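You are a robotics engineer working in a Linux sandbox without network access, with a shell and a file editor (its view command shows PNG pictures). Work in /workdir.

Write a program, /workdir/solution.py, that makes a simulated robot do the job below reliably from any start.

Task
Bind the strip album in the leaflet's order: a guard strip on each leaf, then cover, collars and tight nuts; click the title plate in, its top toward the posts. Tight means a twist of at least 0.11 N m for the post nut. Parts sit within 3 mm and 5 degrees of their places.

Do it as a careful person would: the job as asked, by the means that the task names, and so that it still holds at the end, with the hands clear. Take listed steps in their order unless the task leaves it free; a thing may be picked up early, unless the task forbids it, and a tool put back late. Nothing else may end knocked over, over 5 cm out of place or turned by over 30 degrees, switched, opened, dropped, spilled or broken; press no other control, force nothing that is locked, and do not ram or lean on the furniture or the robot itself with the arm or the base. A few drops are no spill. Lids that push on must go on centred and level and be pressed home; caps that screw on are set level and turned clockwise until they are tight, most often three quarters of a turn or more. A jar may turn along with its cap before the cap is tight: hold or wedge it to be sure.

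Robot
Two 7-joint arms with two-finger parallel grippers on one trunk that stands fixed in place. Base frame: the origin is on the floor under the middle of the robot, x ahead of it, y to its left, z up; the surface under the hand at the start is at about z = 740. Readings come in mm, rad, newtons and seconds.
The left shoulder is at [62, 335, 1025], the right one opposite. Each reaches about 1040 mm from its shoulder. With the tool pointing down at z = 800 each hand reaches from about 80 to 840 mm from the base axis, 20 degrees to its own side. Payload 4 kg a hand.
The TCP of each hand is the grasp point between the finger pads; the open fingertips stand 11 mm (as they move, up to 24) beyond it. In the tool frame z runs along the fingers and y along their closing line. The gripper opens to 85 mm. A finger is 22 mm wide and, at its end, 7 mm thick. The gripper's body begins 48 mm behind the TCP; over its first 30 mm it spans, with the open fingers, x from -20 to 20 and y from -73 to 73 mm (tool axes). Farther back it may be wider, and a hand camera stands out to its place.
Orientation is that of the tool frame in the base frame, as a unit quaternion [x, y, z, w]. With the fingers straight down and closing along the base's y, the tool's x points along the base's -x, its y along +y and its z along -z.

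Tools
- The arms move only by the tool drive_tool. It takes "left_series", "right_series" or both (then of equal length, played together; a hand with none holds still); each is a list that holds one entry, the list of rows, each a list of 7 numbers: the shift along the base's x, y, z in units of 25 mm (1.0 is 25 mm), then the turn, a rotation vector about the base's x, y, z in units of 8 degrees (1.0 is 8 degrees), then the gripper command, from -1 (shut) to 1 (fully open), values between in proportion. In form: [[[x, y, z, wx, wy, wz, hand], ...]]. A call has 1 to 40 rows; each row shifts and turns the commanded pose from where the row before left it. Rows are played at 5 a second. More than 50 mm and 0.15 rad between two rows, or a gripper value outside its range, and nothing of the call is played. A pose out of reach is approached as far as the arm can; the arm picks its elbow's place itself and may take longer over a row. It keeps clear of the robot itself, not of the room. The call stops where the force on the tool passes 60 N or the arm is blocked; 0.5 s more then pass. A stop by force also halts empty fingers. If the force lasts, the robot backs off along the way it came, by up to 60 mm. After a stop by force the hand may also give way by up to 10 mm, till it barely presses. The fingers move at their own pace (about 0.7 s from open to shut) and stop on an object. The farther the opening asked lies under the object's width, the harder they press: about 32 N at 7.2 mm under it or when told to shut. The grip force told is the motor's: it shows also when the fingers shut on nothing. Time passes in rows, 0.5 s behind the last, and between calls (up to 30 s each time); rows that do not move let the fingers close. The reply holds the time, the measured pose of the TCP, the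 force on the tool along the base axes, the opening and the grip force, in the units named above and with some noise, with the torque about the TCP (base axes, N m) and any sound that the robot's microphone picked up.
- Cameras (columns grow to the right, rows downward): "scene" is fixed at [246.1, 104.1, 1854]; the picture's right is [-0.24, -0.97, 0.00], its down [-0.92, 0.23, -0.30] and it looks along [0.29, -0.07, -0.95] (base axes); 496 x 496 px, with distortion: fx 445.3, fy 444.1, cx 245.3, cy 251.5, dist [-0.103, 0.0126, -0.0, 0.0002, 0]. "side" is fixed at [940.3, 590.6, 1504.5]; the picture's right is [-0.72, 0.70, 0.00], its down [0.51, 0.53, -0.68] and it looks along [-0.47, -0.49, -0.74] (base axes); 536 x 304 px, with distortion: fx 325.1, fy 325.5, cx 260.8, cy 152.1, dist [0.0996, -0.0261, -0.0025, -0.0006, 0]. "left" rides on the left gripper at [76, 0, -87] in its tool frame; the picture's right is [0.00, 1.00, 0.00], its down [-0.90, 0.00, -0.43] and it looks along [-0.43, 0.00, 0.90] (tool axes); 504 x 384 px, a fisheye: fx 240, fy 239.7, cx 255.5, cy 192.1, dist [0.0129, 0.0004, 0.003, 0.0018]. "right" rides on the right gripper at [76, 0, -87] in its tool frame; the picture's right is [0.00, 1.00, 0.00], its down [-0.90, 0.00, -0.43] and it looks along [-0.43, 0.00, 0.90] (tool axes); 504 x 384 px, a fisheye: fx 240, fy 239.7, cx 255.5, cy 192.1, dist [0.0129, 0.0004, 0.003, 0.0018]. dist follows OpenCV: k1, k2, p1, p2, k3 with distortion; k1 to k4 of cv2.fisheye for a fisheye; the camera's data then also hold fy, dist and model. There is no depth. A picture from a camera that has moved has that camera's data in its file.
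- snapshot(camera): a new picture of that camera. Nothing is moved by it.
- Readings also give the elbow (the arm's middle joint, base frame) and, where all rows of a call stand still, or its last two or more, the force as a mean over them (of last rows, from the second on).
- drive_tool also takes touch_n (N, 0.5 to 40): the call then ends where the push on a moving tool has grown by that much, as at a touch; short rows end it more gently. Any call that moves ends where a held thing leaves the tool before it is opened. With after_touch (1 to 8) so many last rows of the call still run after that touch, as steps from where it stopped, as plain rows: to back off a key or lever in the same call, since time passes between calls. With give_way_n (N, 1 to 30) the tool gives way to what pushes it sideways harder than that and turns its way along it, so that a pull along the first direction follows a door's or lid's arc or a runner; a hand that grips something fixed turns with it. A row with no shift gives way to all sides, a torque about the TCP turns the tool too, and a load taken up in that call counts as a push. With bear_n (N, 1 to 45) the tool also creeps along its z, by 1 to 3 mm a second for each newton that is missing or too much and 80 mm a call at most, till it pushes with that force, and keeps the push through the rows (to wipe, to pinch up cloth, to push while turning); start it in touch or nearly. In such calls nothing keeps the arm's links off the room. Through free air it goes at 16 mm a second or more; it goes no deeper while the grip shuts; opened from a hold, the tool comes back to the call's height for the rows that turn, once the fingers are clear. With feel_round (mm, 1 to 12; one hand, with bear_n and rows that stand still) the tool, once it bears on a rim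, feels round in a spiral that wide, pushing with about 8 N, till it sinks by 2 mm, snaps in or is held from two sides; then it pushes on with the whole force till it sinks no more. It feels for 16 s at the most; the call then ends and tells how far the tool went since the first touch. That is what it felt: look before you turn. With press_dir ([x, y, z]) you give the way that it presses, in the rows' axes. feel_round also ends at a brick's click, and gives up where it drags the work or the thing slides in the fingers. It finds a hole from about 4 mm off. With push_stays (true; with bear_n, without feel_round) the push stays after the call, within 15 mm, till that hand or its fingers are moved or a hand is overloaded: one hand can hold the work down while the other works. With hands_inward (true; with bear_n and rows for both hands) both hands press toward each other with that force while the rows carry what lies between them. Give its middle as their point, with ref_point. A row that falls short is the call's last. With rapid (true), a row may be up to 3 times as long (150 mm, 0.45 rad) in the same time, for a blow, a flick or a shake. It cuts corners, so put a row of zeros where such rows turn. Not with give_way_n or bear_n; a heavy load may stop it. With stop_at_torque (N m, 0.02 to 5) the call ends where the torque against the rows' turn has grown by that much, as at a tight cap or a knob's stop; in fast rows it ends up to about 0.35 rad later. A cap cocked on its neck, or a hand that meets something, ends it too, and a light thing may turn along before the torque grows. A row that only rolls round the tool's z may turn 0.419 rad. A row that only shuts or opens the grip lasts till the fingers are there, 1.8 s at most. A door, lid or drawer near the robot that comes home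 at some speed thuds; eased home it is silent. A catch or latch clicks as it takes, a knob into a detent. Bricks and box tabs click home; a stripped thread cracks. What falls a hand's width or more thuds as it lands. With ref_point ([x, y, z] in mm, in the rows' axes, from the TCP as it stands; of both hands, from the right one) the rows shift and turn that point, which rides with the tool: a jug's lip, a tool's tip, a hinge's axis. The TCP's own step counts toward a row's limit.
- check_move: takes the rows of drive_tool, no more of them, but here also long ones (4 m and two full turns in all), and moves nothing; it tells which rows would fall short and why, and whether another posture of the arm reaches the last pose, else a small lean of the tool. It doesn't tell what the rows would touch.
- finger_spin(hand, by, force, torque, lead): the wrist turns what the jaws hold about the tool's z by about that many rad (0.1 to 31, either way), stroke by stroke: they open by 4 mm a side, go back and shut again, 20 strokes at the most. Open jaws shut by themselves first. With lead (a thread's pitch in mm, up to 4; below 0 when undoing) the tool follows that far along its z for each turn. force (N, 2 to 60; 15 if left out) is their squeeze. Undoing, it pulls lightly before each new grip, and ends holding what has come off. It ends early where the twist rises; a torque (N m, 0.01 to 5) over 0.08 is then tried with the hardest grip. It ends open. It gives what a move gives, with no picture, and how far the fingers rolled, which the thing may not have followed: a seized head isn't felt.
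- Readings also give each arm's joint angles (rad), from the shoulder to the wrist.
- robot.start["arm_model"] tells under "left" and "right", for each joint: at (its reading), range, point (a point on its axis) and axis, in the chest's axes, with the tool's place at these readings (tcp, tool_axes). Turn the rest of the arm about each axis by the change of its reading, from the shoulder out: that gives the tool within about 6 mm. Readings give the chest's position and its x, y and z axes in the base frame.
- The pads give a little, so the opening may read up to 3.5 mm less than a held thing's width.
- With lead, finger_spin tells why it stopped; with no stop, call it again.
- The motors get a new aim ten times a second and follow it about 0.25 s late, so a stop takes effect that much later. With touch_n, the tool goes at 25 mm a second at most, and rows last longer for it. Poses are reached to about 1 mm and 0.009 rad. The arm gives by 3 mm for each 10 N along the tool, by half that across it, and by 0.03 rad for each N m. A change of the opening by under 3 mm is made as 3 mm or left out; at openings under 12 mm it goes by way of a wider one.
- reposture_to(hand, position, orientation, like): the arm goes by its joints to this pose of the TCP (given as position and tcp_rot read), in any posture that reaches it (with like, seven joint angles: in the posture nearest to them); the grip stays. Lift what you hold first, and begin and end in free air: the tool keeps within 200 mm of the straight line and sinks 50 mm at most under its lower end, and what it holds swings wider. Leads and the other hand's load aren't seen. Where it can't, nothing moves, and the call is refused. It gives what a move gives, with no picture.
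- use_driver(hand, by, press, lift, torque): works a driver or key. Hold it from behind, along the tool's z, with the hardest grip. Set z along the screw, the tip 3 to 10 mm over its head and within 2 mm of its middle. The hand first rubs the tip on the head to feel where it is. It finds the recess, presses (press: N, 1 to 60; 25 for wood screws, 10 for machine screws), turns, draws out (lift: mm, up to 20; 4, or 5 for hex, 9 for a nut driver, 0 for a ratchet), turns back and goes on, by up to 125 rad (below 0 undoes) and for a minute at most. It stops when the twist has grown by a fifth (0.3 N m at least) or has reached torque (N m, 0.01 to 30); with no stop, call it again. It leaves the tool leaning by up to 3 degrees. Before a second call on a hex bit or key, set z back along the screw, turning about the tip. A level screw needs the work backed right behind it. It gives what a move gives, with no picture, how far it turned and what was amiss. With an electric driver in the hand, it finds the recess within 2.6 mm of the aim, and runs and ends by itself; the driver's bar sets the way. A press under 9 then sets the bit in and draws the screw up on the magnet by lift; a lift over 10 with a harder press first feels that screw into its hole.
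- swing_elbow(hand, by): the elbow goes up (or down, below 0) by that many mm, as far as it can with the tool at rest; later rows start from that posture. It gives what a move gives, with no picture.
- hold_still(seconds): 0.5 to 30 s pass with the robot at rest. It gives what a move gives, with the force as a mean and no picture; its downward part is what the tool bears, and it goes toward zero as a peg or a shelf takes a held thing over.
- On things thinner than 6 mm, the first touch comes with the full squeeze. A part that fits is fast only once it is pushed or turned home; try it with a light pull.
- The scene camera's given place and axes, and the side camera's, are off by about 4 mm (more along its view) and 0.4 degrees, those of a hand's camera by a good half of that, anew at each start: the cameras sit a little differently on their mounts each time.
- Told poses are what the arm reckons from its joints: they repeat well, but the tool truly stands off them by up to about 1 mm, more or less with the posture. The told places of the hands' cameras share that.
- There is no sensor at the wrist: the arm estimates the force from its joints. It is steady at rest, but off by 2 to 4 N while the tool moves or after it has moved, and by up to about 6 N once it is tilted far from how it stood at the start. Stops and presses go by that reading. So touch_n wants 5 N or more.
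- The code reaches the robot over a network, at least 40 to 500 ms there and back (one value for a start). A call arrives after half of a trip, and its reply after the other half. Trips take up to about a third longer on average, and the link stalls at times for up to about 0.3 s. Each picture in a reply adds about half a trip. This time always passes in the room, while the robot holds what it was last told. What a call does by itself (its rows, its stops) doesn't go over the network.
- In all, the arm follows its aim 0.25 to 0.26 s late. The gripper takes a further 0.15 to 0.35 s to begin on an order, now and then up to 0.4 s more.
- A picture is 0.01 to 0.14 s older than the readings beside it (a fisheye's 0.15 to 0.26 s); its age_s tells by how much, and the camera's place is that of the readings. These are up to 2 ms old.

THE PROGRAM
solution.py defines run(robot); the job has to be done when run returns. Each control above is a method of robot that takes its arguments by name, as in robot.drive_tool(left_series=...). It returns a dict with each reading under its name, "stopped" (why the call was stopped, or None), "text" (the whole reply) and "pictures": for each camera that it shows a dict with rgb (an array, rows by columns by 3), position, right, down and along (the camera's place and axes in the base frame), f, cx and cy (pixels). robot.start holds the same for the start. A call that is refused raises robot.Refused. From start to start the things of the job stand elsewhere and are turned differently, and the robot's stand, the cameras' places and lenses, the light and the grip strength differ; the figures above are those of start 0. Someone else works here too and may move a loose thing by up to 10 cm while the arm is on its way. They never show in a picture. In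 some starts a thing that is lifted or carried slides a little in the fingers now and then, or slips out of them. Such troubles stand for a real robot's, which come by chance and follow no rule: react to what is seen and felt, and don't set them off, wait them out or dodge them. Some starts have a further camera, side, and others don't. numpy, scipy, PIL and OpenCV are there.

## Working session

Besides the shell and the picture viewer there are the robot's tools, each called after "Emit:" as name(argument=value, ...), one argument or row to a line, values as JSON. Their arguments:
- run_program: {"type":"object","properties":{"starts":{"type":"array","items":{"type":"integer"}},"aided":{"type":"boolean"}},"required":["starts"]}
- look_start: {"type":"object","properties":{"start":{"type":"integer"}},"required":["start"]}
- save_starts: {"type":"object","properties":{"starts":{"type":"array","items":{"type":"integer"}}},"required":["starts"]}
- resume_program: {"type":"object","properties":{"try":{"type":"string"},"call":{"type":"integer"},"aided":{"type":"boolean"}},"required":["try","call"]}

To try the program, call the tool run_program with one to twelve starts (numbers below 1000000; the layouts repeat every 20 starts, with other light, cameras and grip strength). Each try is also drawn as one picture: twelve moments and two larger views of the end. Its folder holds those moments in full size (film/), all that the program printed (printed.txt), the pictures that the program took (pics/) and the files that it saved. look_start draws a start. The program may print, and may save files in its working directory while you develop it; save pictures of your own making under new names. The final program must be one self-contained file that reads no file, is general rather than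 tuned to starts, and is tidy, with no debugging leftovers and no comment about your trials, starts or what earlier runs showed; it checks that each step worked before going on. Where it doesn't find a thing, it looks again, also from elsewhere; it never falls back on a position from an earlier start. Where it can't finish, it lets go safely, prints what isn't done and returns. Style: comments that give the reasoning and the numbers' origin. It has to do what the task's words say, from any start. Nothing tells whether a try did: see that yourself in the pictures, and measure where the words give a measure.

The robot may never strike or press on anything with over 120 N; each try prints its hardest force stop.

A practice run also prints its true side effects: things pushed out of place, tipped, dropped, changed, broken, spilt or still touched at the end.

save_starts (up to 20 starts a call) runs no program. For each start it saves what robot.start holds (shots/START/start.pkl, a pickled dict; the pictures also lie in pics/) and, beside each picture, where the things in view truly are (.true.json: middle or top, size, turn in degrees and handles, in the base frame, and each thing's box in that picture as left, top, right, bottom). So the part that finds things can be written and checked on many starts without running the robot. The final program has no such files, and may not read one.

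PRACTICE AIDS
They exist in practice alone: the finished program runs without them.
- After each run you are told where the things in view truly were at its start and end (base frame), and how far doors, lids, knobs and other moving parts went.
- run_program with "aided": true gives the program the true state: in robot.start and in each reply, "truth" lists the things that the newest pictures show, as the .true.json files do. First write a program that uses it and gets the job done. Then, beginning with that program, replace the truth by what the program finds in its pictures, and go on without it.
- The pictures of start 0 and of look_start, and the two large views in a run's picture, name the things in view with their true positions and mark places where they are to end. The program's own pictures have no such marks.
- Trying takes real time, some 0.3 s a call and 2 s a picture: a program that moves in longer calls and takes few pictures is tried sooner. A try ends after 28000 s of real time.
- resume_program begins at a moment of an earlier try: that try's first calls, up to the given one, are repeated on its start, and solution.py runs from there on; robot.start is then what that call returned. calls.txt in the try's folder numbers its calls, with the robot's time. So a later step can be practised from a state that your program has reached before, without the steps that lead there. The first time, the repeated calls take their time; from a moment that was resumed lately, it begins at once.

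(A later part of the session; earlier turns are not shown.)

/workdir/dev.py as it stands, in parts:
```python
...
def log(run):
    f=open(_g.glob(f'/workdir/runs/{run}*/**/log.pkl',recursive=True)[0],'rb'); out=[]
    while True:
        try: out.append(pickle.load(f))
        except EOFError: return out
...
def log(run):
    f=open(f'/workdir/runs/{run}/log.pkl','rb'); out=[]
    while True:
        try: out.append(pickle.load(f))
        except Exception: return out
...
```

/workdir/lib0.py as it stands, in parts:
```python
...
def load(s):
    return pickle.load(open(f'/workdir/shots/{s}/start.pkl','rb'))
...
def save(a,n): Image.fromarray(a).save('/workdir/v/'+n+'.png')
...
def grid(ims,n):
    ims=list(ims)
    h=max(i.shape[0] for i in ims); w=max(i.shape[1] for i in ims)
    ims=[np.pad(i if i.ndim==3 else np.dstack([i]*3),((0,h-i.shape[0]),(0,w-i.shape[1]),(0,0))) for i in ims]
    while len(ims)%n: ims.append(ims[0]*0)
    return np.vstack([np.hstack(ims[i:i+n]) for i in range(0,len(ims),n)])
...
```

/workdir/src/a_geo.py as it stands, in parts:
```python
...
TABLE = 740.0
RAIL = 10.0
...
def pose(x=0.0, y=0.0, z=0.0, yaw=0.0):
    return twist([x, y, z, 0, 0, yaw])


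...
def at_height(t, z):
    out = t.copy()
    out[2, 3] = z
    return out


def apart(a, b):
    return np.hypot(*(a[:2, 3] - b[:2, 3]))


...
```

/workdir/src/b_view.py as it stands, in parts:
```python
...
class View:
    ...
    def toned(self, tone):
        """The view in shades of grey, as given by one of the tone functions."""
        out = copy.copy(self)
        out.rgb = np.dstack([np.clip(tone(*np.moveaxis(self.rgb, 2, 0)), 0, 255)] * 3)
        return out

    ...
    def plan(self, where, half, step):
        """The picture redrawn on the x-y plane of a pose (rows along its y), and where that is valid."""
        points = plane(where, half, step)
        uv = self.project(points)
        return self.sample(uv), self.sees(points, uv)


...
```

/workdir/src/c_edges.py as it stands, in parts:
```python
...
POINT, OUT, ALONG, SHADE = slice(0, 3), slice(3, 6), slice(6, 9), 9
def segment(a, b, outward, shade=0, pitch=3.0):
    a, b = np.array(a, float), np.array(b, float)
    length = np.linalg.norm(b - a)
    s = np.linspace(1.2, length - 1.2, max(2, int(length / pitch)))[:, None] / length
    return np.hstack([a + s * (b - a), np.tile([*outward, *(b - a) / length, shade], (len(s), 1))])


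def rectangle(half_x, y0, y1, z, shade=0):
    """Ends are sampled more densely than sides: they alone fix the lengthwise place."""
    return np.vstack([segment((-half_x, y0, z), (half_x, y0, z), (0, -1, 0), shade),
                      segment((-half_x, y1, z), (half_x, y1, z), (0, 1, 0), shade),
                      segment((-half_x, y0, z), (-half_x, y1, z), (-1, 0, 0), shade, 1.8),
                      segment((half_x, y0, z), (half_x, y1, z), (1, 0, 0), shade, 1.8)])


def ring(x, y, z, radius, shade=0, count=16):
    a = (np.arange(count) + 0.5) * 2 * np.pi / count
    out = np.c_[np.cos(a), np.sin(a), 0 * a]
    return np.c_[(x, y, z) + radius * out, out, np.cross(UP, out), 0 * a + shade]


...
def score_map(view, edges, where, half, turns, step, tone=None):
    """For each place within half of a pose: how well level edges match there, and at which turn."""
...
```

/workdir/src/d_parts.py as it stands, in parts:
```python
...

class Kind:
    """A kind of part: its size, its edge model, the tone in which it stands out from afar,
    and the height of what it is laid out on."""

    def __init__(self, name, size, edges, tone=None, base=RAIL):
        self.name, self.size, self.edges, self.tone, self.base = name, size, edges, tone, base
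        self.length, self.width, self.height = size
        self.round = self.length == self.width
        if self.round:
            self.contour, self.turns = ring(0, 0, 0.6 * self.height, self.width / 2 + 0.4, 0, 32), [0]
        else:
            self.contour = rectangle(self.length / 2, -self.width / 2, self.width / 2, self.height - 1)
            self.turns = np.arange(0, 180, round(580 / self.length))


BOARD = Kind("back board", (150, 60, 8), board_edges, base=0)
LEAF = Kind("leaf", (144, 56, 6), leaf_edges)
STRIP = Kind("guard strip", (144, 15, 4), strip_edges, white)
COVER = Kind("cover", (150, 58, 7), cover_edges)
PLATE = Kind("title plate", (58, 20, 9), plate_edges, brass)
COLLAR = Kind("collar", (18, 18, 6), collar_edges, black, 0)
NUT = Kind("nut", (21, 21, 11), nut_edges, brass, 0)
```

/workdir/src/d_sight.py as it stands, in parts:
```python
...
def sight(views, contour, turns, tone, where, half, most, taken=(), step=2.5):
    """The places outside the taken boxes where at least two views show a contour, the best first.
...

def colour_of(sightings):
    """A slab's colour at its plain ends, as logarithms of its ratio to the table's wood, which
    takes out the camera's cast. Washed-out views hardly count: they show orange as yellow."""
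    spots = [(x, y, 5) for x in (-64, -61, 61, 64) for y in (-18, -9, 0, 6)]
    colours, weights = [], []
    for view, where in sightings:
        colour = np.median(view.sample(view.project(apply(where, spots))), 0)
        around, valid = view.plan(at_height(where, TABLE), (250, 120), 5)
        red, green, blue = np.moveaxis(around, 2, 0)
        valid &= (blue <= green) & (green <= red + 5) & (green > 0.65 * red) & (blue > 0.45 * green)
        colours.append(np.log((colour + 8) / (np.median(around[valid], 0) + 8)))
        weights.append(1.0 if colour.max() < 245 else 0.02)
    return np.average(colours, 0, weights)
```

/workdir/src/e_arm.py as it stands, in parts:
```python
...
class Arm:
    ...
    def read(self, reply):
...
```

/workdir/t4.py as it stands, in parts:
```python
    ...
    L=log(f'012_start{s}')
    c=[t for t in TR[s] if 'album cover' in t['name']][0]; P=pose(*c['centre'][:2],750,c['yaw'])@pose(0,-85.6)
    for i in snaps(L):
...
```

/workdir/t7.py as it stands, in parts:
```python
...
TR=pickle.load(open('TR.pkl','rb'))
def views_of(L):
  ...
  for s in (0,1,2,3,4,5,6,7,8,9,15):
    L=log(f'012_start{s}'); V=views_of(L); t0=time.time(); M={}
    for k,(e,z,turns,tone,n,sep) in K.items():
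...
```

```bash
cd /workdir && ls runs/010_start13 runs/011_start33 | head -30; for r in 009_start13 010_start13; do tail -n 12 runs/$r/printed.txt | cut -c1-420; done; python -c "
from dev import *
L=log('010_start13')
for n,k,r in L[-4:]:
    if n=='finger_spin': print(k, r['text']); 
print([t for t in L[-1][2]['truth'] if 'nut' in t['name'] or 'plate' in t['name']])"; grep -n ' t ' runs/011_start33/printed.txt | tail -n 32 | cut -c1-260
```

```text
runs/010_start13:
calls.txt
film
film.png
log.pkl
pics
printed.txt
solution.py

runs/011_start33:
calls.txt
film
film.png
log.pkl
pics
printed.txt
solution.py
  File "<frozen runpy>", line 88, in _run_code
  File "solution.py", line 601, in run
    R=_Rec(robot); _run(R)
                   ~~~~^^^
  File "solution.py", line 544, in run
    a.move(c@pose(0,-9,20),step=1,touch_n=25); say('press'); a.move(at_height(a.aim,850),gap=40)
                                                             ~~~~~~^^^^^^^^^^^^^^^^^^^^^^^^^^^^^
  File "solution.py", line 454, in move
    raise Trouble(f"the {self.name} arm did not get there ({self.stopped or 'fell short'})")
<run_path>.Trouble: the right arm did not get there (fell short)
307 cover [587.66 39.60 783.18 yaw -84.03 tilt 0.00] 0.74 posts [0.22, -0.14, -0.04, 0.0, 0.0, -0.02] 0.75 36
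[-0.14, 0.27, -0.17, -0.01, -0.01, 0.0]
310 down [612.70 -7.90 828.70 yaw -173.93 tilt 0.26] [ 0.  -0.3  1.7] [0.07, 0.03, 0.17] gap 20.5 30.3 stopped in row 10 (right hand): the force on the tool changed by as much as was asked; the commanded pose now lies on the row's line, as far along as the tool got
[-0.33, 0.11, 7.23, -0.01, -0.01, 0.0]
312 spin [614.80 -7.60 826.40 yaw 38.43 tilt 0.77] [-1.2 -0.2  0. ] [0.0, -0.14, 0.12] gap 31.5 0.1 fingers rolled: 12.008 | strokes: 5
313 cover [587.73 38.98 783.46 yaw -84.26 tilt 0.00] 0.5 posts [-0.29, 0.24, 0.07, 0.0, 0.0, 0.08] 0.56 18
314 spin [611.90 -9.70 824.10 yaw 70.78 tilt 0.70] [0.1 1.1 1.6] [-0.13, 0.09, 0.1] gap 31.5 0.0 fingers rolled: 12.008 | strokes: 5
315 cover [589.02 40.17 783.76 yaw -86.17 tilt 0.00] 0.91 posts [0.15, -0.2, -0.04, 0.0, 0.0, -0.06] 0.39 18
316 spin [612.60 -9.40 822.90 yaw 102.59 tilt 1.24] [0.  0.7 0.9] [-0.09, 0.05, 0.16] gap 31.5 0.0 fingers rolled: 12.008 | strokes: 5
317 cover [589.67 40.09 783.93 yaw -86.08 tilt 0.00] 0.76 posts [0.2, -0.09, -0.05, 0.0, 0.0, -0.11] 0.53 32
318 spin [612.40 -8.90 822.90 yaw -113.25 tilt 1.06] [ 1.3  0.9 -0.2] [0.01, 0.1, 0.1] gap 31.5 0.0 fingers rolled: 1.658 | strokes: 3 | stopped: the twist at the wrist rose to the torque asked for
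319 cover [587.69 39.52 783.66 yaw -84.96 tilt 0.00] 0.78 posts [0.38, -0.4, 0.07, 0.0, 0.0, -0.13] 0.65 37
{'hand': 'right', 'by': 12, 'force': 15, 'torque': 0.16, 'lead': 0.8} clock: 652.4
left_position: [328.9, 429.0, 900.1]
left_tcp_rot: [1.0, 0.0, 0.001, -0.002]
left_force: [0.7, 1.6, 1.1]
left_mean force: [0.75, 1.55, 1.07]
left_ft_torque: [-0.19, 0.12, 0.08]
left_finger_gap: 85.1
left_gripper_force: 0.1
left_joint angles: [0.204, 0.185, 0.649, 2.238, -0.159, 0.759, 0.552]
left_elbow: [140.9, 320.1, 1437.9]
right_position: [612.6, -9.4, 822.9]
right_tcp_rot: [0.78, -0.625, -0.009, -0.006]
right_force: [0.0, 0.7, 0.9]
right_mean force: [0.0, 0.68, 1.04]
right_ft_torque: [-0.09, 0.05, 0.16]
right_finger_gap: 31.5
right_gripper_force: 0.0
right_joint angles: [0.639, 0.988, 0.298, 1.011, -0.291, 1.176, -1.707]
right_elbow: [346.1, -125.0, 1255.0]
chest position: [-0.1, 0.0, 1024.9]
chest axes: [[1.0, 0.0, 0.0], [0.0, 1.0, 0.0], [0.0, 0.0, 1.0]]
fingers rolled: 12.008
strokes: 5
{'hand': 'right', 'by': 12, 'force': 15, 'torque': 0.16, 'lead': 0.8} clock: 677.3
left_position: [328.9, 429.0, 900.1]
left_tcp_rot: [1.0, 0.0, 0.001, -0.002]
left_force: [1.3, 1.2, 1.1]
left_mean force: [1.32, 1.29, 1.14]
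left_ft_torque: [-0.15, 0.25, 0.07]
left_finger_gap: 85.1
left_gripper_force: 0.1
left_joint angles: [0.204, 0.185, 0.648, 2.238, -0.159, 0.759, 0.552]
left_elbow: [140.9, 320.1, 1437.9]
right_position: [612.4, -8.9, 822.9]
right_tcp_rot: [0.835, 0.55, 0.002, -0.009]
right_force: [1.3, 0.9, -0.2]
right_mean force: [1.28, 1.06, -0.21]
right_ft_torque: [0.01, 0.1, 0.1]
right_finger_gap: 31.5
right_gripper_force: 0.0
right_joint angles: [0.41, 1.002, -0.258, 0.993, 0.216, 1.168, 0.525]
right_elbow: [386.1, -194.1, 1253.0]
chest position: [-0.1, 0.0, 1024.9]
chest axes: [[1.0, 0.0, 0.0], [0.0, 1.0, 0.0], [0.0, 0.0, 1.0]]
fingers rolled: 1.658
strokes: 3
stopped: the twist at the wrist rose to the torque asked for
[{'name': 'title plate', 'centre': [579.0, 39.0, 792.0], 'size': [58.0, 20.0, 9.0], 'yaw': -85.0, 'tilt': 0, 'foot_top_z': [787.0, 796.0]}]
7:15  t [612.80 -9.20 830.90 yaw -34.33 tilt 0.46] [1.1 2.  3.6] [0.27, 0.22, -0.01] gap 20.5 13.8  42.3 [('album bac', [589.0, 38.0, 773.0], -83.0, 0, [740.0, 806.0])]
8:16  t [612.20 -9.50 828.10 yaw 72.50 tilt 0.11] [1.  0.8 0.3] [-0.03, -0.07, -0.06] gap 20.5 15.9  47.4 [('album bac', [593.0, 39.0, 773.0], -92.0, 0, [740.0, 806.0])]
10:18  t [612.50 -10.40 829.40 yaw -34.44 tilt 0.11] [-0.9 -0.8  4.1] [0.01, 0.05, -0.02] gap 20.5 18.4  55.5 [('album bac', [593.0, 40.0, 773.0], -91.0, 0, [740.0, 806.0])]
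11:19  t [612.60 -10.50 829.30 yaw -57.64 tilt 0.26] [-0.6 -1.8  3.4] [-0.03, 0.12, 0.07] gap 20.5 18.5  56.6 [('album bac', [593.0, 40.0, 773.0], -91.0, 0, [740.0, 806.0])]
12:20  t [612.20 -10.40 829.10 yaw -103.49 tilt 0.16] [-1.1 -0.3  3.6] [-0.01, 0.09, 0.04] gap 20.5 18.8  58.0 [('album bac', [593.0, 41.0, 773.0], -91.0, 0, [740.0, 806.0])]
13:21  t [612.70 -9.60 829.20 yaw -149.73 tilt 0.16] [-1.3  1.   3.2] [-0.05, 0.1, -0.23] gap 20.5 18.4  59.4 [('album bac', [594.0, 41.0, 773.0], -91.0, 1, [740.0, 806.0])]
14:22  t [612.50 -9.20 828.90 yaw 164.71 tilt 0.26] [0.9 0.6 2.6] [0.2, -0.08, 0.02] gap 20.5 18.5  61.0 [('album bac', [596.0, 42.0, 773.0], -93.0, 0, [740.0, 805.0])]
15:23  t [612.00 -9.40 828.60 yaw 118.31 tilt 0.11] [0.3 2.3 0.6] [-0.15, 0.01, -0.1] gap 20.5 18.2  62.6 [('album bac', [596.0, 41.0, 773.0], -94.0, 0, [740.0, 806.0])]
16:24  t [612.20 -9.80 828.60 yaw 72.43 tilt 0.16] [1.9 1.9 3.1] [-0.13, 0.1, 0.06] gap 20.5 18.3  64.3 [('album bac', [597.0, 41.0, 773.0], -96.0, 0, [740.0, 806.0])]
19:28  t [613.10 -10.10 828.20 yaw 69.48 tilt 0.23] [-1.1 -0.1 20. ] [0.05, 0.26, -0.01] gap 20.5 40.2  69.0 [('album bac', [598.0, 41.0, 773.0], -96.0, 0, [740.0, 806.0])]
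20:29  t [613.30 -10.10 828.10 yaw 66.49 tilt 0.51] [-2.   0.5 20.3] [-0.1, 0.13, -0.05] gap 20.5 40.8  70.3 [('album bac', [598.0, 41.0, 773.0], -96.0, 0, [740.0, 806.0])]
21:30  t [613.50 -10.00 828.00 yaw 63.60 tilt 0.36] [-2.5  0.1 19.4] [-0.15, 0.21, -0.11] gap 20.5 40.4  71.6 [('album bac', [598.0, 41.0, 773.0], -95.0, 0, [740.0, 806.0])]
22:31  t [613.60 -9.70 827.90 yaw 60.26 tilt 0.49] [-2.2 -0.3 19.5] [-0.16, 0.06, -0.09] gap 20.5 40.2  72.8 [('album bac', [598.0, 41.0, 773.0], -95.0, 0, [740.0, 806.0])]
23:32  t [613.90 -9.70 827.90 yaw 57.39 tilt 0.26] [-3.   0.3 19.8] [0.04, 0.1, 0.02] gap 20.5 40.2  74.0 [('album bac', [598.0, 41.0, 773.0], -95.0, 0, [740.0, 806.0])]
24:33  t [613.90 -9.80 827.80 yaw 54.51 tilt 0.69] [ 0.4  1.4 18.7] [0.03, 0.25, -0.05] gap 20.5 41.2  75.3 [('album bac', [599.0, 41.0, 773.0], -95.0, 0, [740.0, 806.0])]
25:34  t [613.80 -9.80 827.80 yaw 51.44 tilt 0.69] [ 0.3  0.8 18.2] [-0.01, 0.1, 0.15] gap 20.5 40.4  76.5 [('album bac', [599.0, 42.0, 773.0], -95.0, 0, [740.0, 806.0])]
26:35  t [613.90 -9.70 827.80 yaw 48.16 tilt 0.47] [ 0.9 -0.1 18. ] [0.09, 0.2, -0.05] gap 20.5 40.3  77.7 [('album bac', [599.0, 42.0, 773.0], -95.0, 0, [740.0, 806.0])]
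27:36  t [614.00 -9.70 827.80 yaw 45.54 tilt 0.57] [ 0.3  0.9 17.6] [0.02, 0.0, 0.02] gap 20.5 40.0  79.0 [('album bac', [599.0, 42.0, 773.0], -95.0, 0, [740.0, 806.0])]
28:37  t [614.00 -9.70 827.80 yaw 42.45 tilt 0.57] [-0.6  0.9 18.4] [0.09, 0.09, -0.13] gap 20.5 40.2  80.3 [('album bac', [599.0, 42.0, 773.0], -95.0, 0, [740.0, 806.0])]
29:38  t [614.00 -9.70 827.80 yaw 39.26 tilt 0.58] [ 0.7  0.  17.3] [0.02, -0.01, 0.05] gap 20.5 40.0  81.5 [('album bac', [599.0, 42.0, 773.0], -95.0, 0, [740.0, 806.0])]
30:39  t [614.10 -9.60 827.80 yaw 36.25 tilt 0.57] [ 0.8 -0.9 18. ] [0.1, 0.1, -0.13] gap 20.5 40.3  82.8 [('album bac', [599.0, 42.0, 773.0], -95.0, 0, [740.0, 806.0])]
31:40  t [614.10 -9.60 827.70 yaw 33.35 tilt 0.58] [ 1.6  0.  17.9] [0.01, 0.04, 0.07] gap 20.5 40.0  84.0 [('album bac', [599.0, 42.0, 773.0], -95.0, 0, [740.0, 806.0])]
32:41  t [614.10 -9.70 827.70 yaw 30.38 tilt 0.69] [ 0.6  0.6 17. ] [-0.06, 0.04, 0.1] gap 20.5 39.8  85.3 [('album bac', [599.0, 42.0, 773.0], -95.0, 0, [740.0, 806.0])]
```

```bash
cd /workdir && python - <<'EOF'
p='src/b_view.py'; s=open(p).read()
s+='''

def chroma(red, green, blue):
    """Colour without brightness: the logarithms of red and of blue over green."""
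    return np.stack([np.log((red + 8) / (green + 8)), np.log((blue + 8) / (green + 8))], -1)


def toward(colour):
    """The tone that rises from the table's wood toward a colour."""
    return lambda *rgb: 128 + 120 * (chroma(*rgb) - np.float32([0.2, -0.3])) @ np.float32(colour / np.hypot(*colour))
'''
open(p,'w').write(s)
p='src/d_parts.py'; s=open(p).read()
s=s[:s.index('class Kind')]+'''class Kind:
    """A kind of part: its size, its edge model, its chroma less that of the wood, the tone in
    which it stands out, and the height of what it is laid out on."""

    def __init__(self, name, size, edges, colour, tone=None, base=RAIL):
        self.name, self.size, self.edges, self.base = name, size, edges, base
        self.colour, self.tone = np.array(colour), tone or toward(np.array(colour))
        self.length, self.width, self.height = size
        self.round = self.length == self.width
        if self.round:
            self.contour = ring(0, 0, 0.6 * self.height, self.width / 2 + 0.4, 0, 32)
        else:
            self.contour = rectangle(self.length / 2, -self.width / 2, self.width / 2, self.height - 1)

    def turns(self, span, step):
        """Turns up to span either way, so close that the part's ends move by 1.5 steps between them."""
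        return [0] if self.round else np.linspace(-span, span, 2 * int(span * self.length / (170 * step) + 1) + 1)


MAROON = (0.37, 0.32)
BOARD = Kind("back board", (150, 60, 8), board_edges, MAROON, base=0)
# In the leaflet's order, from the bottom up.
LEAVES = [Kind(name + " leaf", (144, 56, 6), leaf_edges, colour) for name, colour in (
    ("yellow", (0.01, -0.57)), ("blue", (-0.51, 0.64)), ("red", (0.62, 0.2)),
    ("green", (-0.6, -0.11)), ("orange", (0.29, -0.31)), ("purple", (0.1, 0.75)))]
STRIP = Kind("guard strip", (144, 15, 4), strip_edges, (-0.17, 0.3), white)
COVER = Kind("cover", (150, 58, 7), cover_edges, MAROON)
PLATE = Kind("title plate", (58, 20, 9), plate_edges, (0.05, -0.7), brass)
COLLAR = Kind("collar", (18, 18, 6), collar_edges, (-0.18, 0.33), black, 0)
NUT = Kind("nut", (21, 21, 11), nut_edges, (0.03, -0.55), brass, 0)
'''
open(p,'w').write(s)
p='src/d_sight.py'; s=open(p).read()
s=s[:s.index('def colour_of')]+'''def colour_of(kind, sightings):
    """A thing's chroma less that of the wood around it, which takes out the camera's cast.
    Washed-out views hardly count: they show orange as yellow."""
    colours, weights = [np.zeros(2)], [1e-3]
    for view, where in sightings:
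        face, _ = view.plan(where @ pose(z=kind.height - 1), (0.46 * kind.length - 3, 0.46 * kind.width - 3), 2)
        around, wood = view.plan(at_height(where, TABLE), (200, 200), 6)
        red, green, blue = np.moveaxis(around, 2, 0)
        wood &= (blue <= green) & (green <= red + 5) & (green > 0.7 * red) & (blue > 0.5 * green)
        if wood.any():
            colours.append(np.median(chroma(*face.reshape(-1, 3).T), 0) - np.median(chroma(*around[wood].T), 0))
            weights.append(0.02 if max(np.median(face[..., 0]), np.median(red[wood])) > 248 else 1.0)
    return np.average(colours, 0, weights)


def find(kind, views, where, half, most, taken):
    """Likely poses of parts of a kind, each with a merit from its outline and colour, the best first."""
    step = 4.0 if kind.width > 50 else 2.5
    finds = sight(views, kind.contour, kind.turns(90, step), kind.tone, where, half, most + 3, taken, step)
    rated = [(score - max(0.0, np.linalg.norm(colour_of(kind, seen) - kind.colour) - 0.1), found)
             for score, found, seen in finds]
    return sorted(rated, key=lambda item: -item[0])[:most]
'''
open(p,'w').write(s)
EOF
cat > t8.py <<'EOF'
from t7 import *
ims=[]; COL={}
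NUTS=pickle.load(open('NUT.pkl','rb')); OUT={}
for s in (0,1,2,3,4,5,6,7,8,9,15):
    L=log(f'012_start{s}'); V=views_of(L); t0=time.time()
    sc,F,_=sight(V,segment((0,-212,1),(0,212,1),(-1,0,0)),np.arange(-36,37,1.5),paper,pose(720,0,740),(220,240),1,step=4)[0]
    taken=[(F@pose(145),(300,430,250))]; OUT[s]={'leaflet':F}
    line=str(s)
    def go(k,n):
        global line
        step = 4.0 if k.width > 50 else 2.5
        f=sight(V,k.contour,k.turns(90,step),k.tone,pose(570,0,740+k.base),(330,510),n+3,taken,step)
        f=[(sc-max(0,np.linalg.norm(colour_of(k,see)-k.colour)-.1),sc,P,colour_of(k,see)) for sc,P,see in f]; f.sort(key=lambda x:-x[0])
        line+=f' |{k.name[:3]} '
        for j,(m,sc,P,col) in enumerate(f[:n+1]):
            near=[t['name'] for t in TR[s]+[{'name':'nut','centre':p} for p in NUTS[s]] if np.hypot(*(P[:2,3]-t['centre'][:2]))<(20 if t['name']=='nut' else 13)]
            c=[t for t in TR[s] if 'album cover' in t['name']][0]
            if apart(P,pose(*c['centre'][:2],750,c['yaw'])@pose(0,-84))<13: near=['plate']
            nm=near[0].replace('album ','').replace('post ','') if near else '??'
            if j>=n-2: line+=f'{nm[:2]}{int(sc*100)}/{int(m*100)} '
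            if j<n: COL.setdefault(nm,[]).append(col)
        OUT[s][k.name]=[x[2] for x in f[:n]]
        return [(x[2],k.size) for x in f[:n] if x[0]>.6]
    for k in LEAVES: taken+=go(k,1)
    for k,n in ((BOARD,2),(STRIP,6),(PLATE,1),(COLLAR,2),(NUT,2)): taken+=go(k,n)
    print(line,round(time.time()-t0))
pickle.dump(OUT,open('found.pkl','wb'))
for k,f in COL.items():
    f=np.array(f); print(k,len(f),f.mean(0).round(2),f.min(0).round(2),f.max(0).round(2))
EOF
python t8.py
```

```text
0 |yel ye77/67 or70/39  |blu bl90/85 pu84/37  |red co84/67 ba84/62  |gre gr87/85 or51/1  |ora ??60/60 ??57/26  |pur pu87/79 ba75/33  |bac ba84/84 re82/77 ??51/23  |gua gu93/86 gu92/86 ??71/64  |tit pl90/90 ??71/47  |col co93/83 co88/77 ??81/48  |nut nu78/78 ??68/68 nu68/65  26
1 |yel ye89/80 or78/46  |blu bl92/87 pu87/41  |red co87/72 ba87/72  |gre gr88/88 ??41/-8  |ora or83/81 re78/38  |pur pu90/82 ba80/39  |bac ba86/86 re86/81 ??53/27  |gua gu93/92 gu93/91 ??59/59  |tit pl90/90 ??67/63  |col co95/89 co93/85 ??71/41  |nut nu86/86 nu93/83 ??70/70  26
2 |yel ye85/71 or63/33  |blu bl92/85 ??63/-7  |red re89/75 ??82/64  |gre ??42/-6 ??42/-8  |ora or70/58 ??55/25  |pur ??60/41 ??60/41  |bac co87/87 ba86/86 ??56/43  |gua ??71/70 ??70/70 ??72/63  |tit pl89/89 ??88/80  |col co95/90 co95/88 ??73/47  |nut ??89/88 ??87/82 nu85/81  25
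3 |yel ye88/88 or72/43  |blu bl91/91 pu88/42  |red re88/80 ba85/66  |gre gr89/89 ??36/-9  |ora or79/79 ??54/24  |pur pu90/90 ba82/44  |bac ba87/87 co74/68 ??49/42  |gua gu94/90 gu94/89 ??63/56  |tit pl92/92 ??57/14  |col co94/94 co92/92 ??80/42  |nut nu95/89 nu95/85 ??67/67  22
4 |yel ye86/81 or67/37  |blu bl91/88 pu88/43  |red re88/81 ba87/66  |gre gr89/89 ??42/-7  |ora or74/70 ??54/24  |pur pu90/87 ba82/43  |bac ba88/88 co64/59 ??55/48  |gua gu93/89 gu95/88 ??65/54  |tit pl87/82 ??59/56  |col co95/86 co87/79 ??76/57  |nut nu83/83 nu88/75 ??67/29  25
5 |yel ye86/86 or74/45  |blu bl91/88 pu88/41  |red re88/83 ba88/75  |gre gr90/90 co39/-11  |ora or81/81 ??53/24  |pur pu91/91 co84/44  |bac co89/89 ba87/87 ??49/42  |gua gu93/87 gu92/87 ??60/50  |tit pl90/90 ??73/64  |col co93/87 ??82/73 ??74/39  |nut nu93/89 nu87/87 ??73/34  25
6 |yel ye86/78 ??51/15  |blu bl90/90 pu87/39  |red ba89/78 re87/77  |gre gr89/89 ??42/0  |ora or51/49 re71/28  |pur pu91/90 co75/34  |bac re85/80 co77/77 ??46/46  |gua gu89/88 gu88/88 ??68/45  |tit ??68/63 ??64/62  |col co94/83 co95/83 ??77/36  |nut nu89/71 nu89/67 ??67/64  25
7 |yel ye87/87 or70/40  |blu bl90/88 pu87/41  |red re89/86 ba89/78  |gre gr89/89 ??35/-2  |ora or77/74 ??56/31  |pur pu89/89 co81/45  |bac ba89/86 co86/86 ??55/50  |gua gu93/84 gu92/83 gu62/60  |tit pl89/89 ??67/67  |col co92/92 co91/78 co78/76  |nut nu93/93 nu95/86 ??69/69  26
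8 |yel ye79/71 or75/49  |blu bl90/82 pu86/40  |red re85/77 ba82/63  |gre gr87/87 ??36/-13  |ora or81/81 ??52/21  |pur pu89/81 ba75/35  |bac ba87/87 co74/74 ??49/44  |gua gu92/91 gu92/89 gu77/77  |tit pl72/70 ??56/-3  |col co91/85 co94/84 ??68/37  |nut nu82/81 nu79/78 ??67/67  25
9 |yel ye85/84 or73/43  |blu bl92/92 pu89/43  |red re89/82 ba91/80  |gre gr88/88 ??44/-4  |ora or79/77 ??55/27  |pur pu89/89 co83/40  |bac co88/84 ba91/79 ??47/42  |gua gu94/94 gu95/94 ??72/70  |tit pl89/89 ??61/3  |col co95/88 co95/87 ??75/75  |nut nu94/82 nu88/79 ??67/67  25
15 |yel ye80/74 or58/27  |blu bl89/76 pu87/38  |red ??84/62 co80/56  |gre gr87/85 ??40/-5  |ora or61/54 ??41/41  |pur pu89/76 co77/33  |bac co84/83 re80/71 ??47/46  |gua gu93/86 gu90/83 gu64/64  |tit pl89/88 ??74/54  |col co95/88 co92/81 ??73/43  |nut nu71/66 ??65/65 nu72/64  23
yellow leaf 11 [-0.02 -0.42] [-0.05 -0.51] [ 0.02 -0.34]
blue leaf 11 [-0.41  0.54] [-0.45  0.47] [-0.34  0.59]
cover 11 [0.35 0.32] [0.21 0.25] [0.48 0.39]
green leaf 10 [-0.54 -0.09] [-0.59 -0.1 ] [-0.48 -0.07]
?? 13 [ 0.04 -0.13] [-0.15 -0.81] [0.32 0.49]
purple leaf 10 [0.05 0.62] [0.04 0.52] [0.07 0.68]
back board 10 [0.41 0.33] [0.31 0.26] [0.57 0.41]
red leaf 11 [0.42 0.19] [0.27 0.16] [0.48 0.22]
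guard strip 63 [-0.13  0.19] [-0.18  0.12] [-0.09  0.24]
plate 10 [ 0.09 -0.66] [ 0.05 -0.76] [ 0.15 -0.55]
collar 21 [-0.09  0.18] [-0.16  0.13] [-0.03  0.25]
nut 18 [ 0.08 -0.65] [ 0.   -0.85] [ 0.15 -0.41]
orange leaf 10 [ 0.21 -0.23] [ 0.13 -0.29] [ 0.28 -0.16]
```

```bash
cd /workdir && cat > t11.py <<'EOF'
from t7 import *
rows=[]
for s in (0,6,15):
    L=log(f'012_start{s}'); V=views_of(L); k=LEAVES[4]
    t=[t for t in TR[s] if 'orange album' in t['name']][0]; P=pose(*t['centre'][:2],750,t['yaw'])
    print([round(float(score_map(v,k.contour,P,(32,32),[-2,0,2],4,k.tone)[0].max()),2) for v in V])
    rows.append(np.hstack([v.plan(P@pose(z=5),(96,50),1)[0].astype(np.uint8) for v in V]))
    rows.append(np.hstack([v.toned(k.tone).plan(P@pose(z=5),(96,50),1)[0].astype(np.uint8) for v in V]))
save(grid(rows,1),'a')
EOF
python t11.py
```

```text
[0.8, 0.59, 0.19, 0.22, 0.0, 0.08, 0.48, 0.63, 0.58, 0.8]
[0.65, 0.57, 0.27, 0.01, 0.0, 0.34, 0.39, 0.53, 0.45, 0.66]
[0.62, 0.53, 0.45, 0.0, 0.0, 0.4, 0.58, 0.6, 0.66]
```

View /workdir/v/a.png

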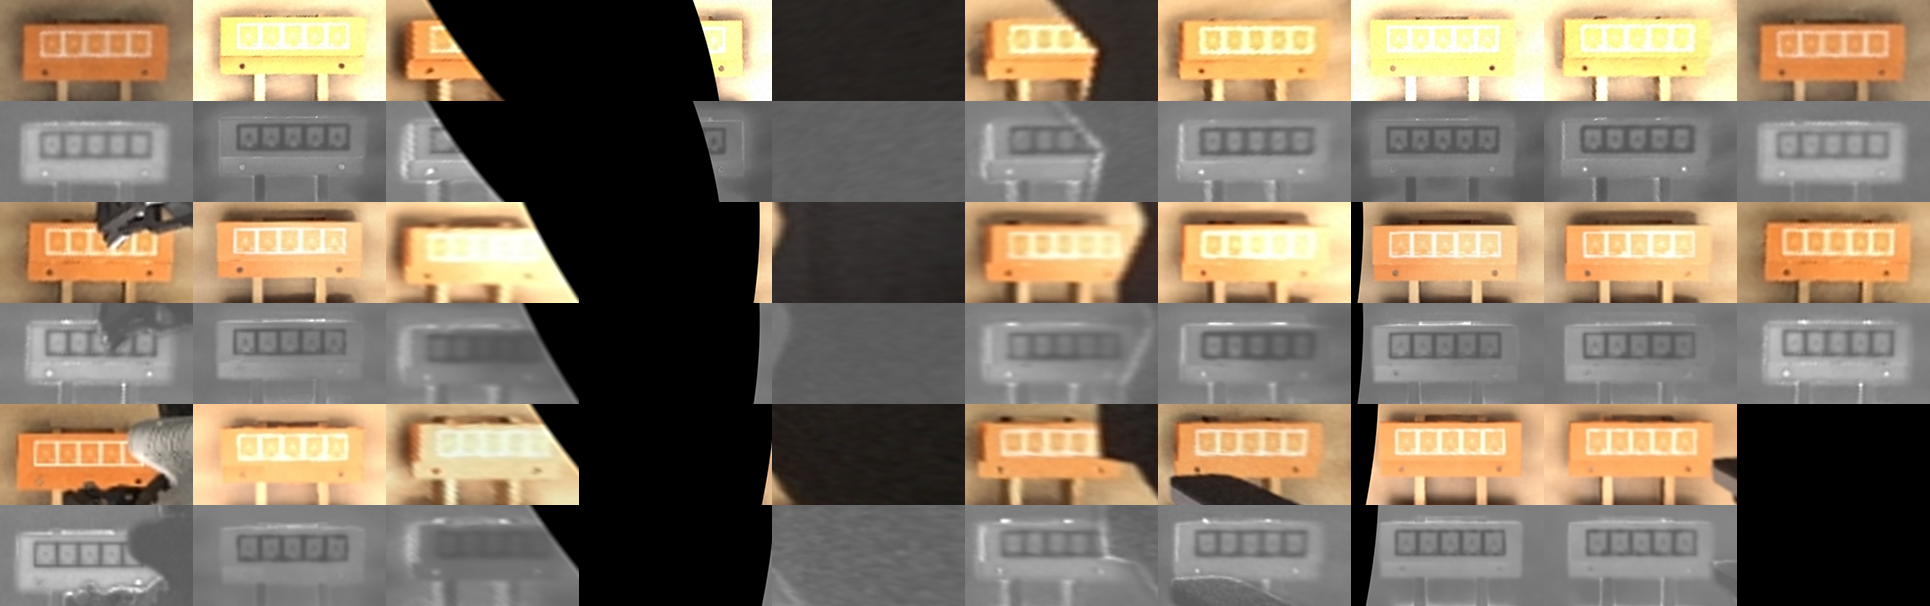

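```bash
cd /workdir && python - <<'EOF'
p='src/b_view.py'; s=open(p).read()
s=s[:s.index('    return lambda *rgb')]+'''    a, b = map(float, np.array(colour) / np.hypot(*colour))
    return lambda red, green, blue: 80 + a * (red - green) + b * (blue - green)
'''
open(p,'w').write(s)
p='src/d_sight.py'; s=open(p).read()
s=s.replace("""(0.46 * kind.length - 3, 0.46 * kind.width - 3), 2)
""","""(0.48 * kind.length - 3, 0.46 * kind.width - 3), 2)
        face = face[:, [0, 1, 2, 3, -4, -3, -2, -1]]
""").replace("A thing's chroma less","The chroma of a thing's plain ends less")
open(p,'w').write(s)
p='src/d_parts.py'; s=open(p).read()
s=s.replace("toward(np.array(colour))","toward(colour)").replace("(-0.17, 0.3)","(-0.13, 0.2)").replace("(-0.18, 0.33)","(-0.1, 0.2)").replace("(0.05, -0.7)","(0.09, -0.66)").replace("(0.03, -0.55)","(0.08, -0.62)")
open(p,'w').write(s)
EOF
python t8.py
```

```text
0 |yel ye86/86 or80/52  |blu bl92/92 pu88/36  |red re84/84 co88/72  |gre gr91/91 or65/11  |ora ??69/69 ??68/22  |pur pu90/90 co83/42  |bac co91/91 ba88/88 ??51/37  |gua gu92/92 gu92/92 ??71/71  |tit pl90/90 ??71/50  |col co93/93 co88/88 ??81/64  |nut nu78/74 ??68/68 ??67/53  27
1 |yel ye91/91 or77/49  |blu bl93/93 pu88/37  |red re91/91 co81/66  |gre gr92/92 ??53/4  |ora or88/88 ??57/39  |pur pu91/91 ba81/40  |bac ba85/85 co84/84 ??58/46  |gua gu93/93 gu93/93 ??59/59  |tit pl90/90 ??59/52  |col co95/95 co93/93 ??71/57  |nut nu93/93 nu86/76 ??70/70  28
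2 |yel ye91/91 or72/45  |blu bl94/94 ??66/-3  |red re91/91 ba79/59  |gre ??51/0 ??50/0  |ora or82/82 ??55/37  |pur ??63/50 ??63/49  |bac ba83/83 co82/82 ??56/46  |gua ??72/72 ??72/70 ??70/66  |tit pl89/89 ??88/84  |col co95/95 co95/95 ??73/63  |nut nu85/85 ??89/84 ??87/81  27
3 |yel ye85/85 or80/48  |blu bl93/93 pu89/37  |red re89/89 ba66/46  |gre gr86/86 ??42/-6  |ora or88/88 ??55/32  |pur pu91/91 ??53/45  |bac ba72/72 co67/60 ??50/42  |gua gu94/94 gu94/94 ??63/63  |tit pl92/92 ??63/48  |col co94/94 co92/92 ??80/58  |nut nu95/95 nu95/95 ??67/67  24
4 |yel ye90/90 or74/45  |blu bl92/92 pu88/36  |red re90/90 ba71/50  |gre gr89/89 ??55/5  |ora or86/86 ??55/35  |pur pu91/91 ba74/35  |bac ba78/78 co60/56 ??54/45  |gua gu93/93 gu93/93 ??65/64  |tit pl87/86 ??61/8  |col co95/95 co87/87 ??76/72  |nut nu88/88 nu83/83 ??67/22  26
5 |yel ye89/89 or70/42  |blu bl92/92 pu90/38  |red re90/90 ba80/67  |gre gr92/92 ??44/-4  |ora or85/85 ??55/35  |pur pu92/92 ba79/36  |bac ba82/82 co79/79 ??49/39  |gua gu92/92 gu92/92 ??60/60  |tit pl90/90 ??75/66  |col co93/93 ??82/82 ??74/55  |nut nu93/93 nu87/77 ??58/58  27
6 |yel ye90/90 or69/41  |blu bl93/93 pu91/38  |red re92/92 ba87/74  |gre gr93/93 ??41/0  |ora or74/74 ??58/34  |pur pu93/93 ba85/42  |bac ba90/90 co82/82 ??57/46  |gua gu89/89 gu88/88 ??68/57  |tit ??64/63 ??68/62  |col co95/95 co94/94 ??80/54  |nut nu89/84 nu89/84 ??76/58  25
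7 |yel ye89/89 or76/48  |blu bl91/91 pu87/37  |red re91/91 ba77/63  |gre gr89/89 ??42/-6  |ora or84/84 ??59/44  |pur pu89/89 ba77/38  |bac ba80/80 co71/71 ??56/45  |gua gu93/93 gu92/92 ??68/63  |tit pl89/89 ??67/66  |col co92/92 co91/91 co78/78  |nut nu95/95 nu93/93 ??69/69  26
8 |yel ye84/84 or74/48  |blu bl92/92 pu89/37  |red re89/89 ba79/60  |gre gr91/91 ??47/0  |ora or85/85 ??55/36  |pur pu92/92 ba79/38  |bac ba85/85 co73/73 ??61/49  |gua gu92/92 gu92/92 gu78/78  |tit pl72/72 ??57/57  |col co94/94 co91/91 ??69/54  |nut nu82/63 ??67/63 nu79/61  25
9 |yel ye89/89 or77/51  |blu bl92/92 pu88/33  |red re91/91 ba80/69  |gre gr87/87 ??52/3  |ora or87/87 ??54/36  |pur pu90/90 ba81/33  |bac co80/77 ba85/75 ??50/39  |gua gu94/94 gu94/94 ??72/72  |tit pl89/89 ??64/8  |col co95/95 co95/95 ??75/75  |nut nu94/94 nu88/88 ??67/67  25
15 |yel ye88/88 or66/38  |blu bl92/89 pu89/34  |red re88/71 ba81/58  |gre gr90/87 ??51/0  |ora or72/72 ??60/34  |pur pu91/89 ??55/45  |bac ba89/89 co84/79 ??60/41  |gua gu90/90 gu90/90 gu64/64  |tit pl89/89 ??74/53  |col co95/95 co92/92 ??70/48  |nut ??63/57 nu72/47 nu71/42  23
yellow leaf 11 [ 0.01 -0.57] [-0.01 -0.64] [ 0.03 -0.5 ]
blue leaf 11 [-0.49  0.62] [-0.54  0.55] [-0.42  0.67]
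red leaf 11 [0.6  0.18] [0.35 0.16] [0.67 0.21]
green leaf 10 [-0.58 -0.12] [-0.62 -0.14] [-0.47 -0.1 ]
?? 12 [ 0.01 -0.15] [-0.1 -0.6] [0.31 0.59]
purple leaf 10 [0.11 0.73] [0.09 0.63] [0.14 0.8 ]
cover 11 [0.34 0.32] [0.21 0.23] [0.48 0.39]
back board 11 [0.38 0.32] [0.29 0.25] [0.56 0.4 ]
guard strip 63 [-0.13  0.18] [-0.18  0.08] [-0.06  0.24]
plate 10 [ 0.09 -0.66] [ 0.06 -0.74] [ 0.15 -0.55]
collar 21 [-0.1   0.19] [-0.16  0.14] [-0.04  0.26]
nut 18 [ 0.07 -0.57] [-0.01 -0.76] [ 0.14 -0.29]
orange leaf 10 [ 0.28 -0.31] [ 0.2  -0.36] [ 0.33 -0.24]
```

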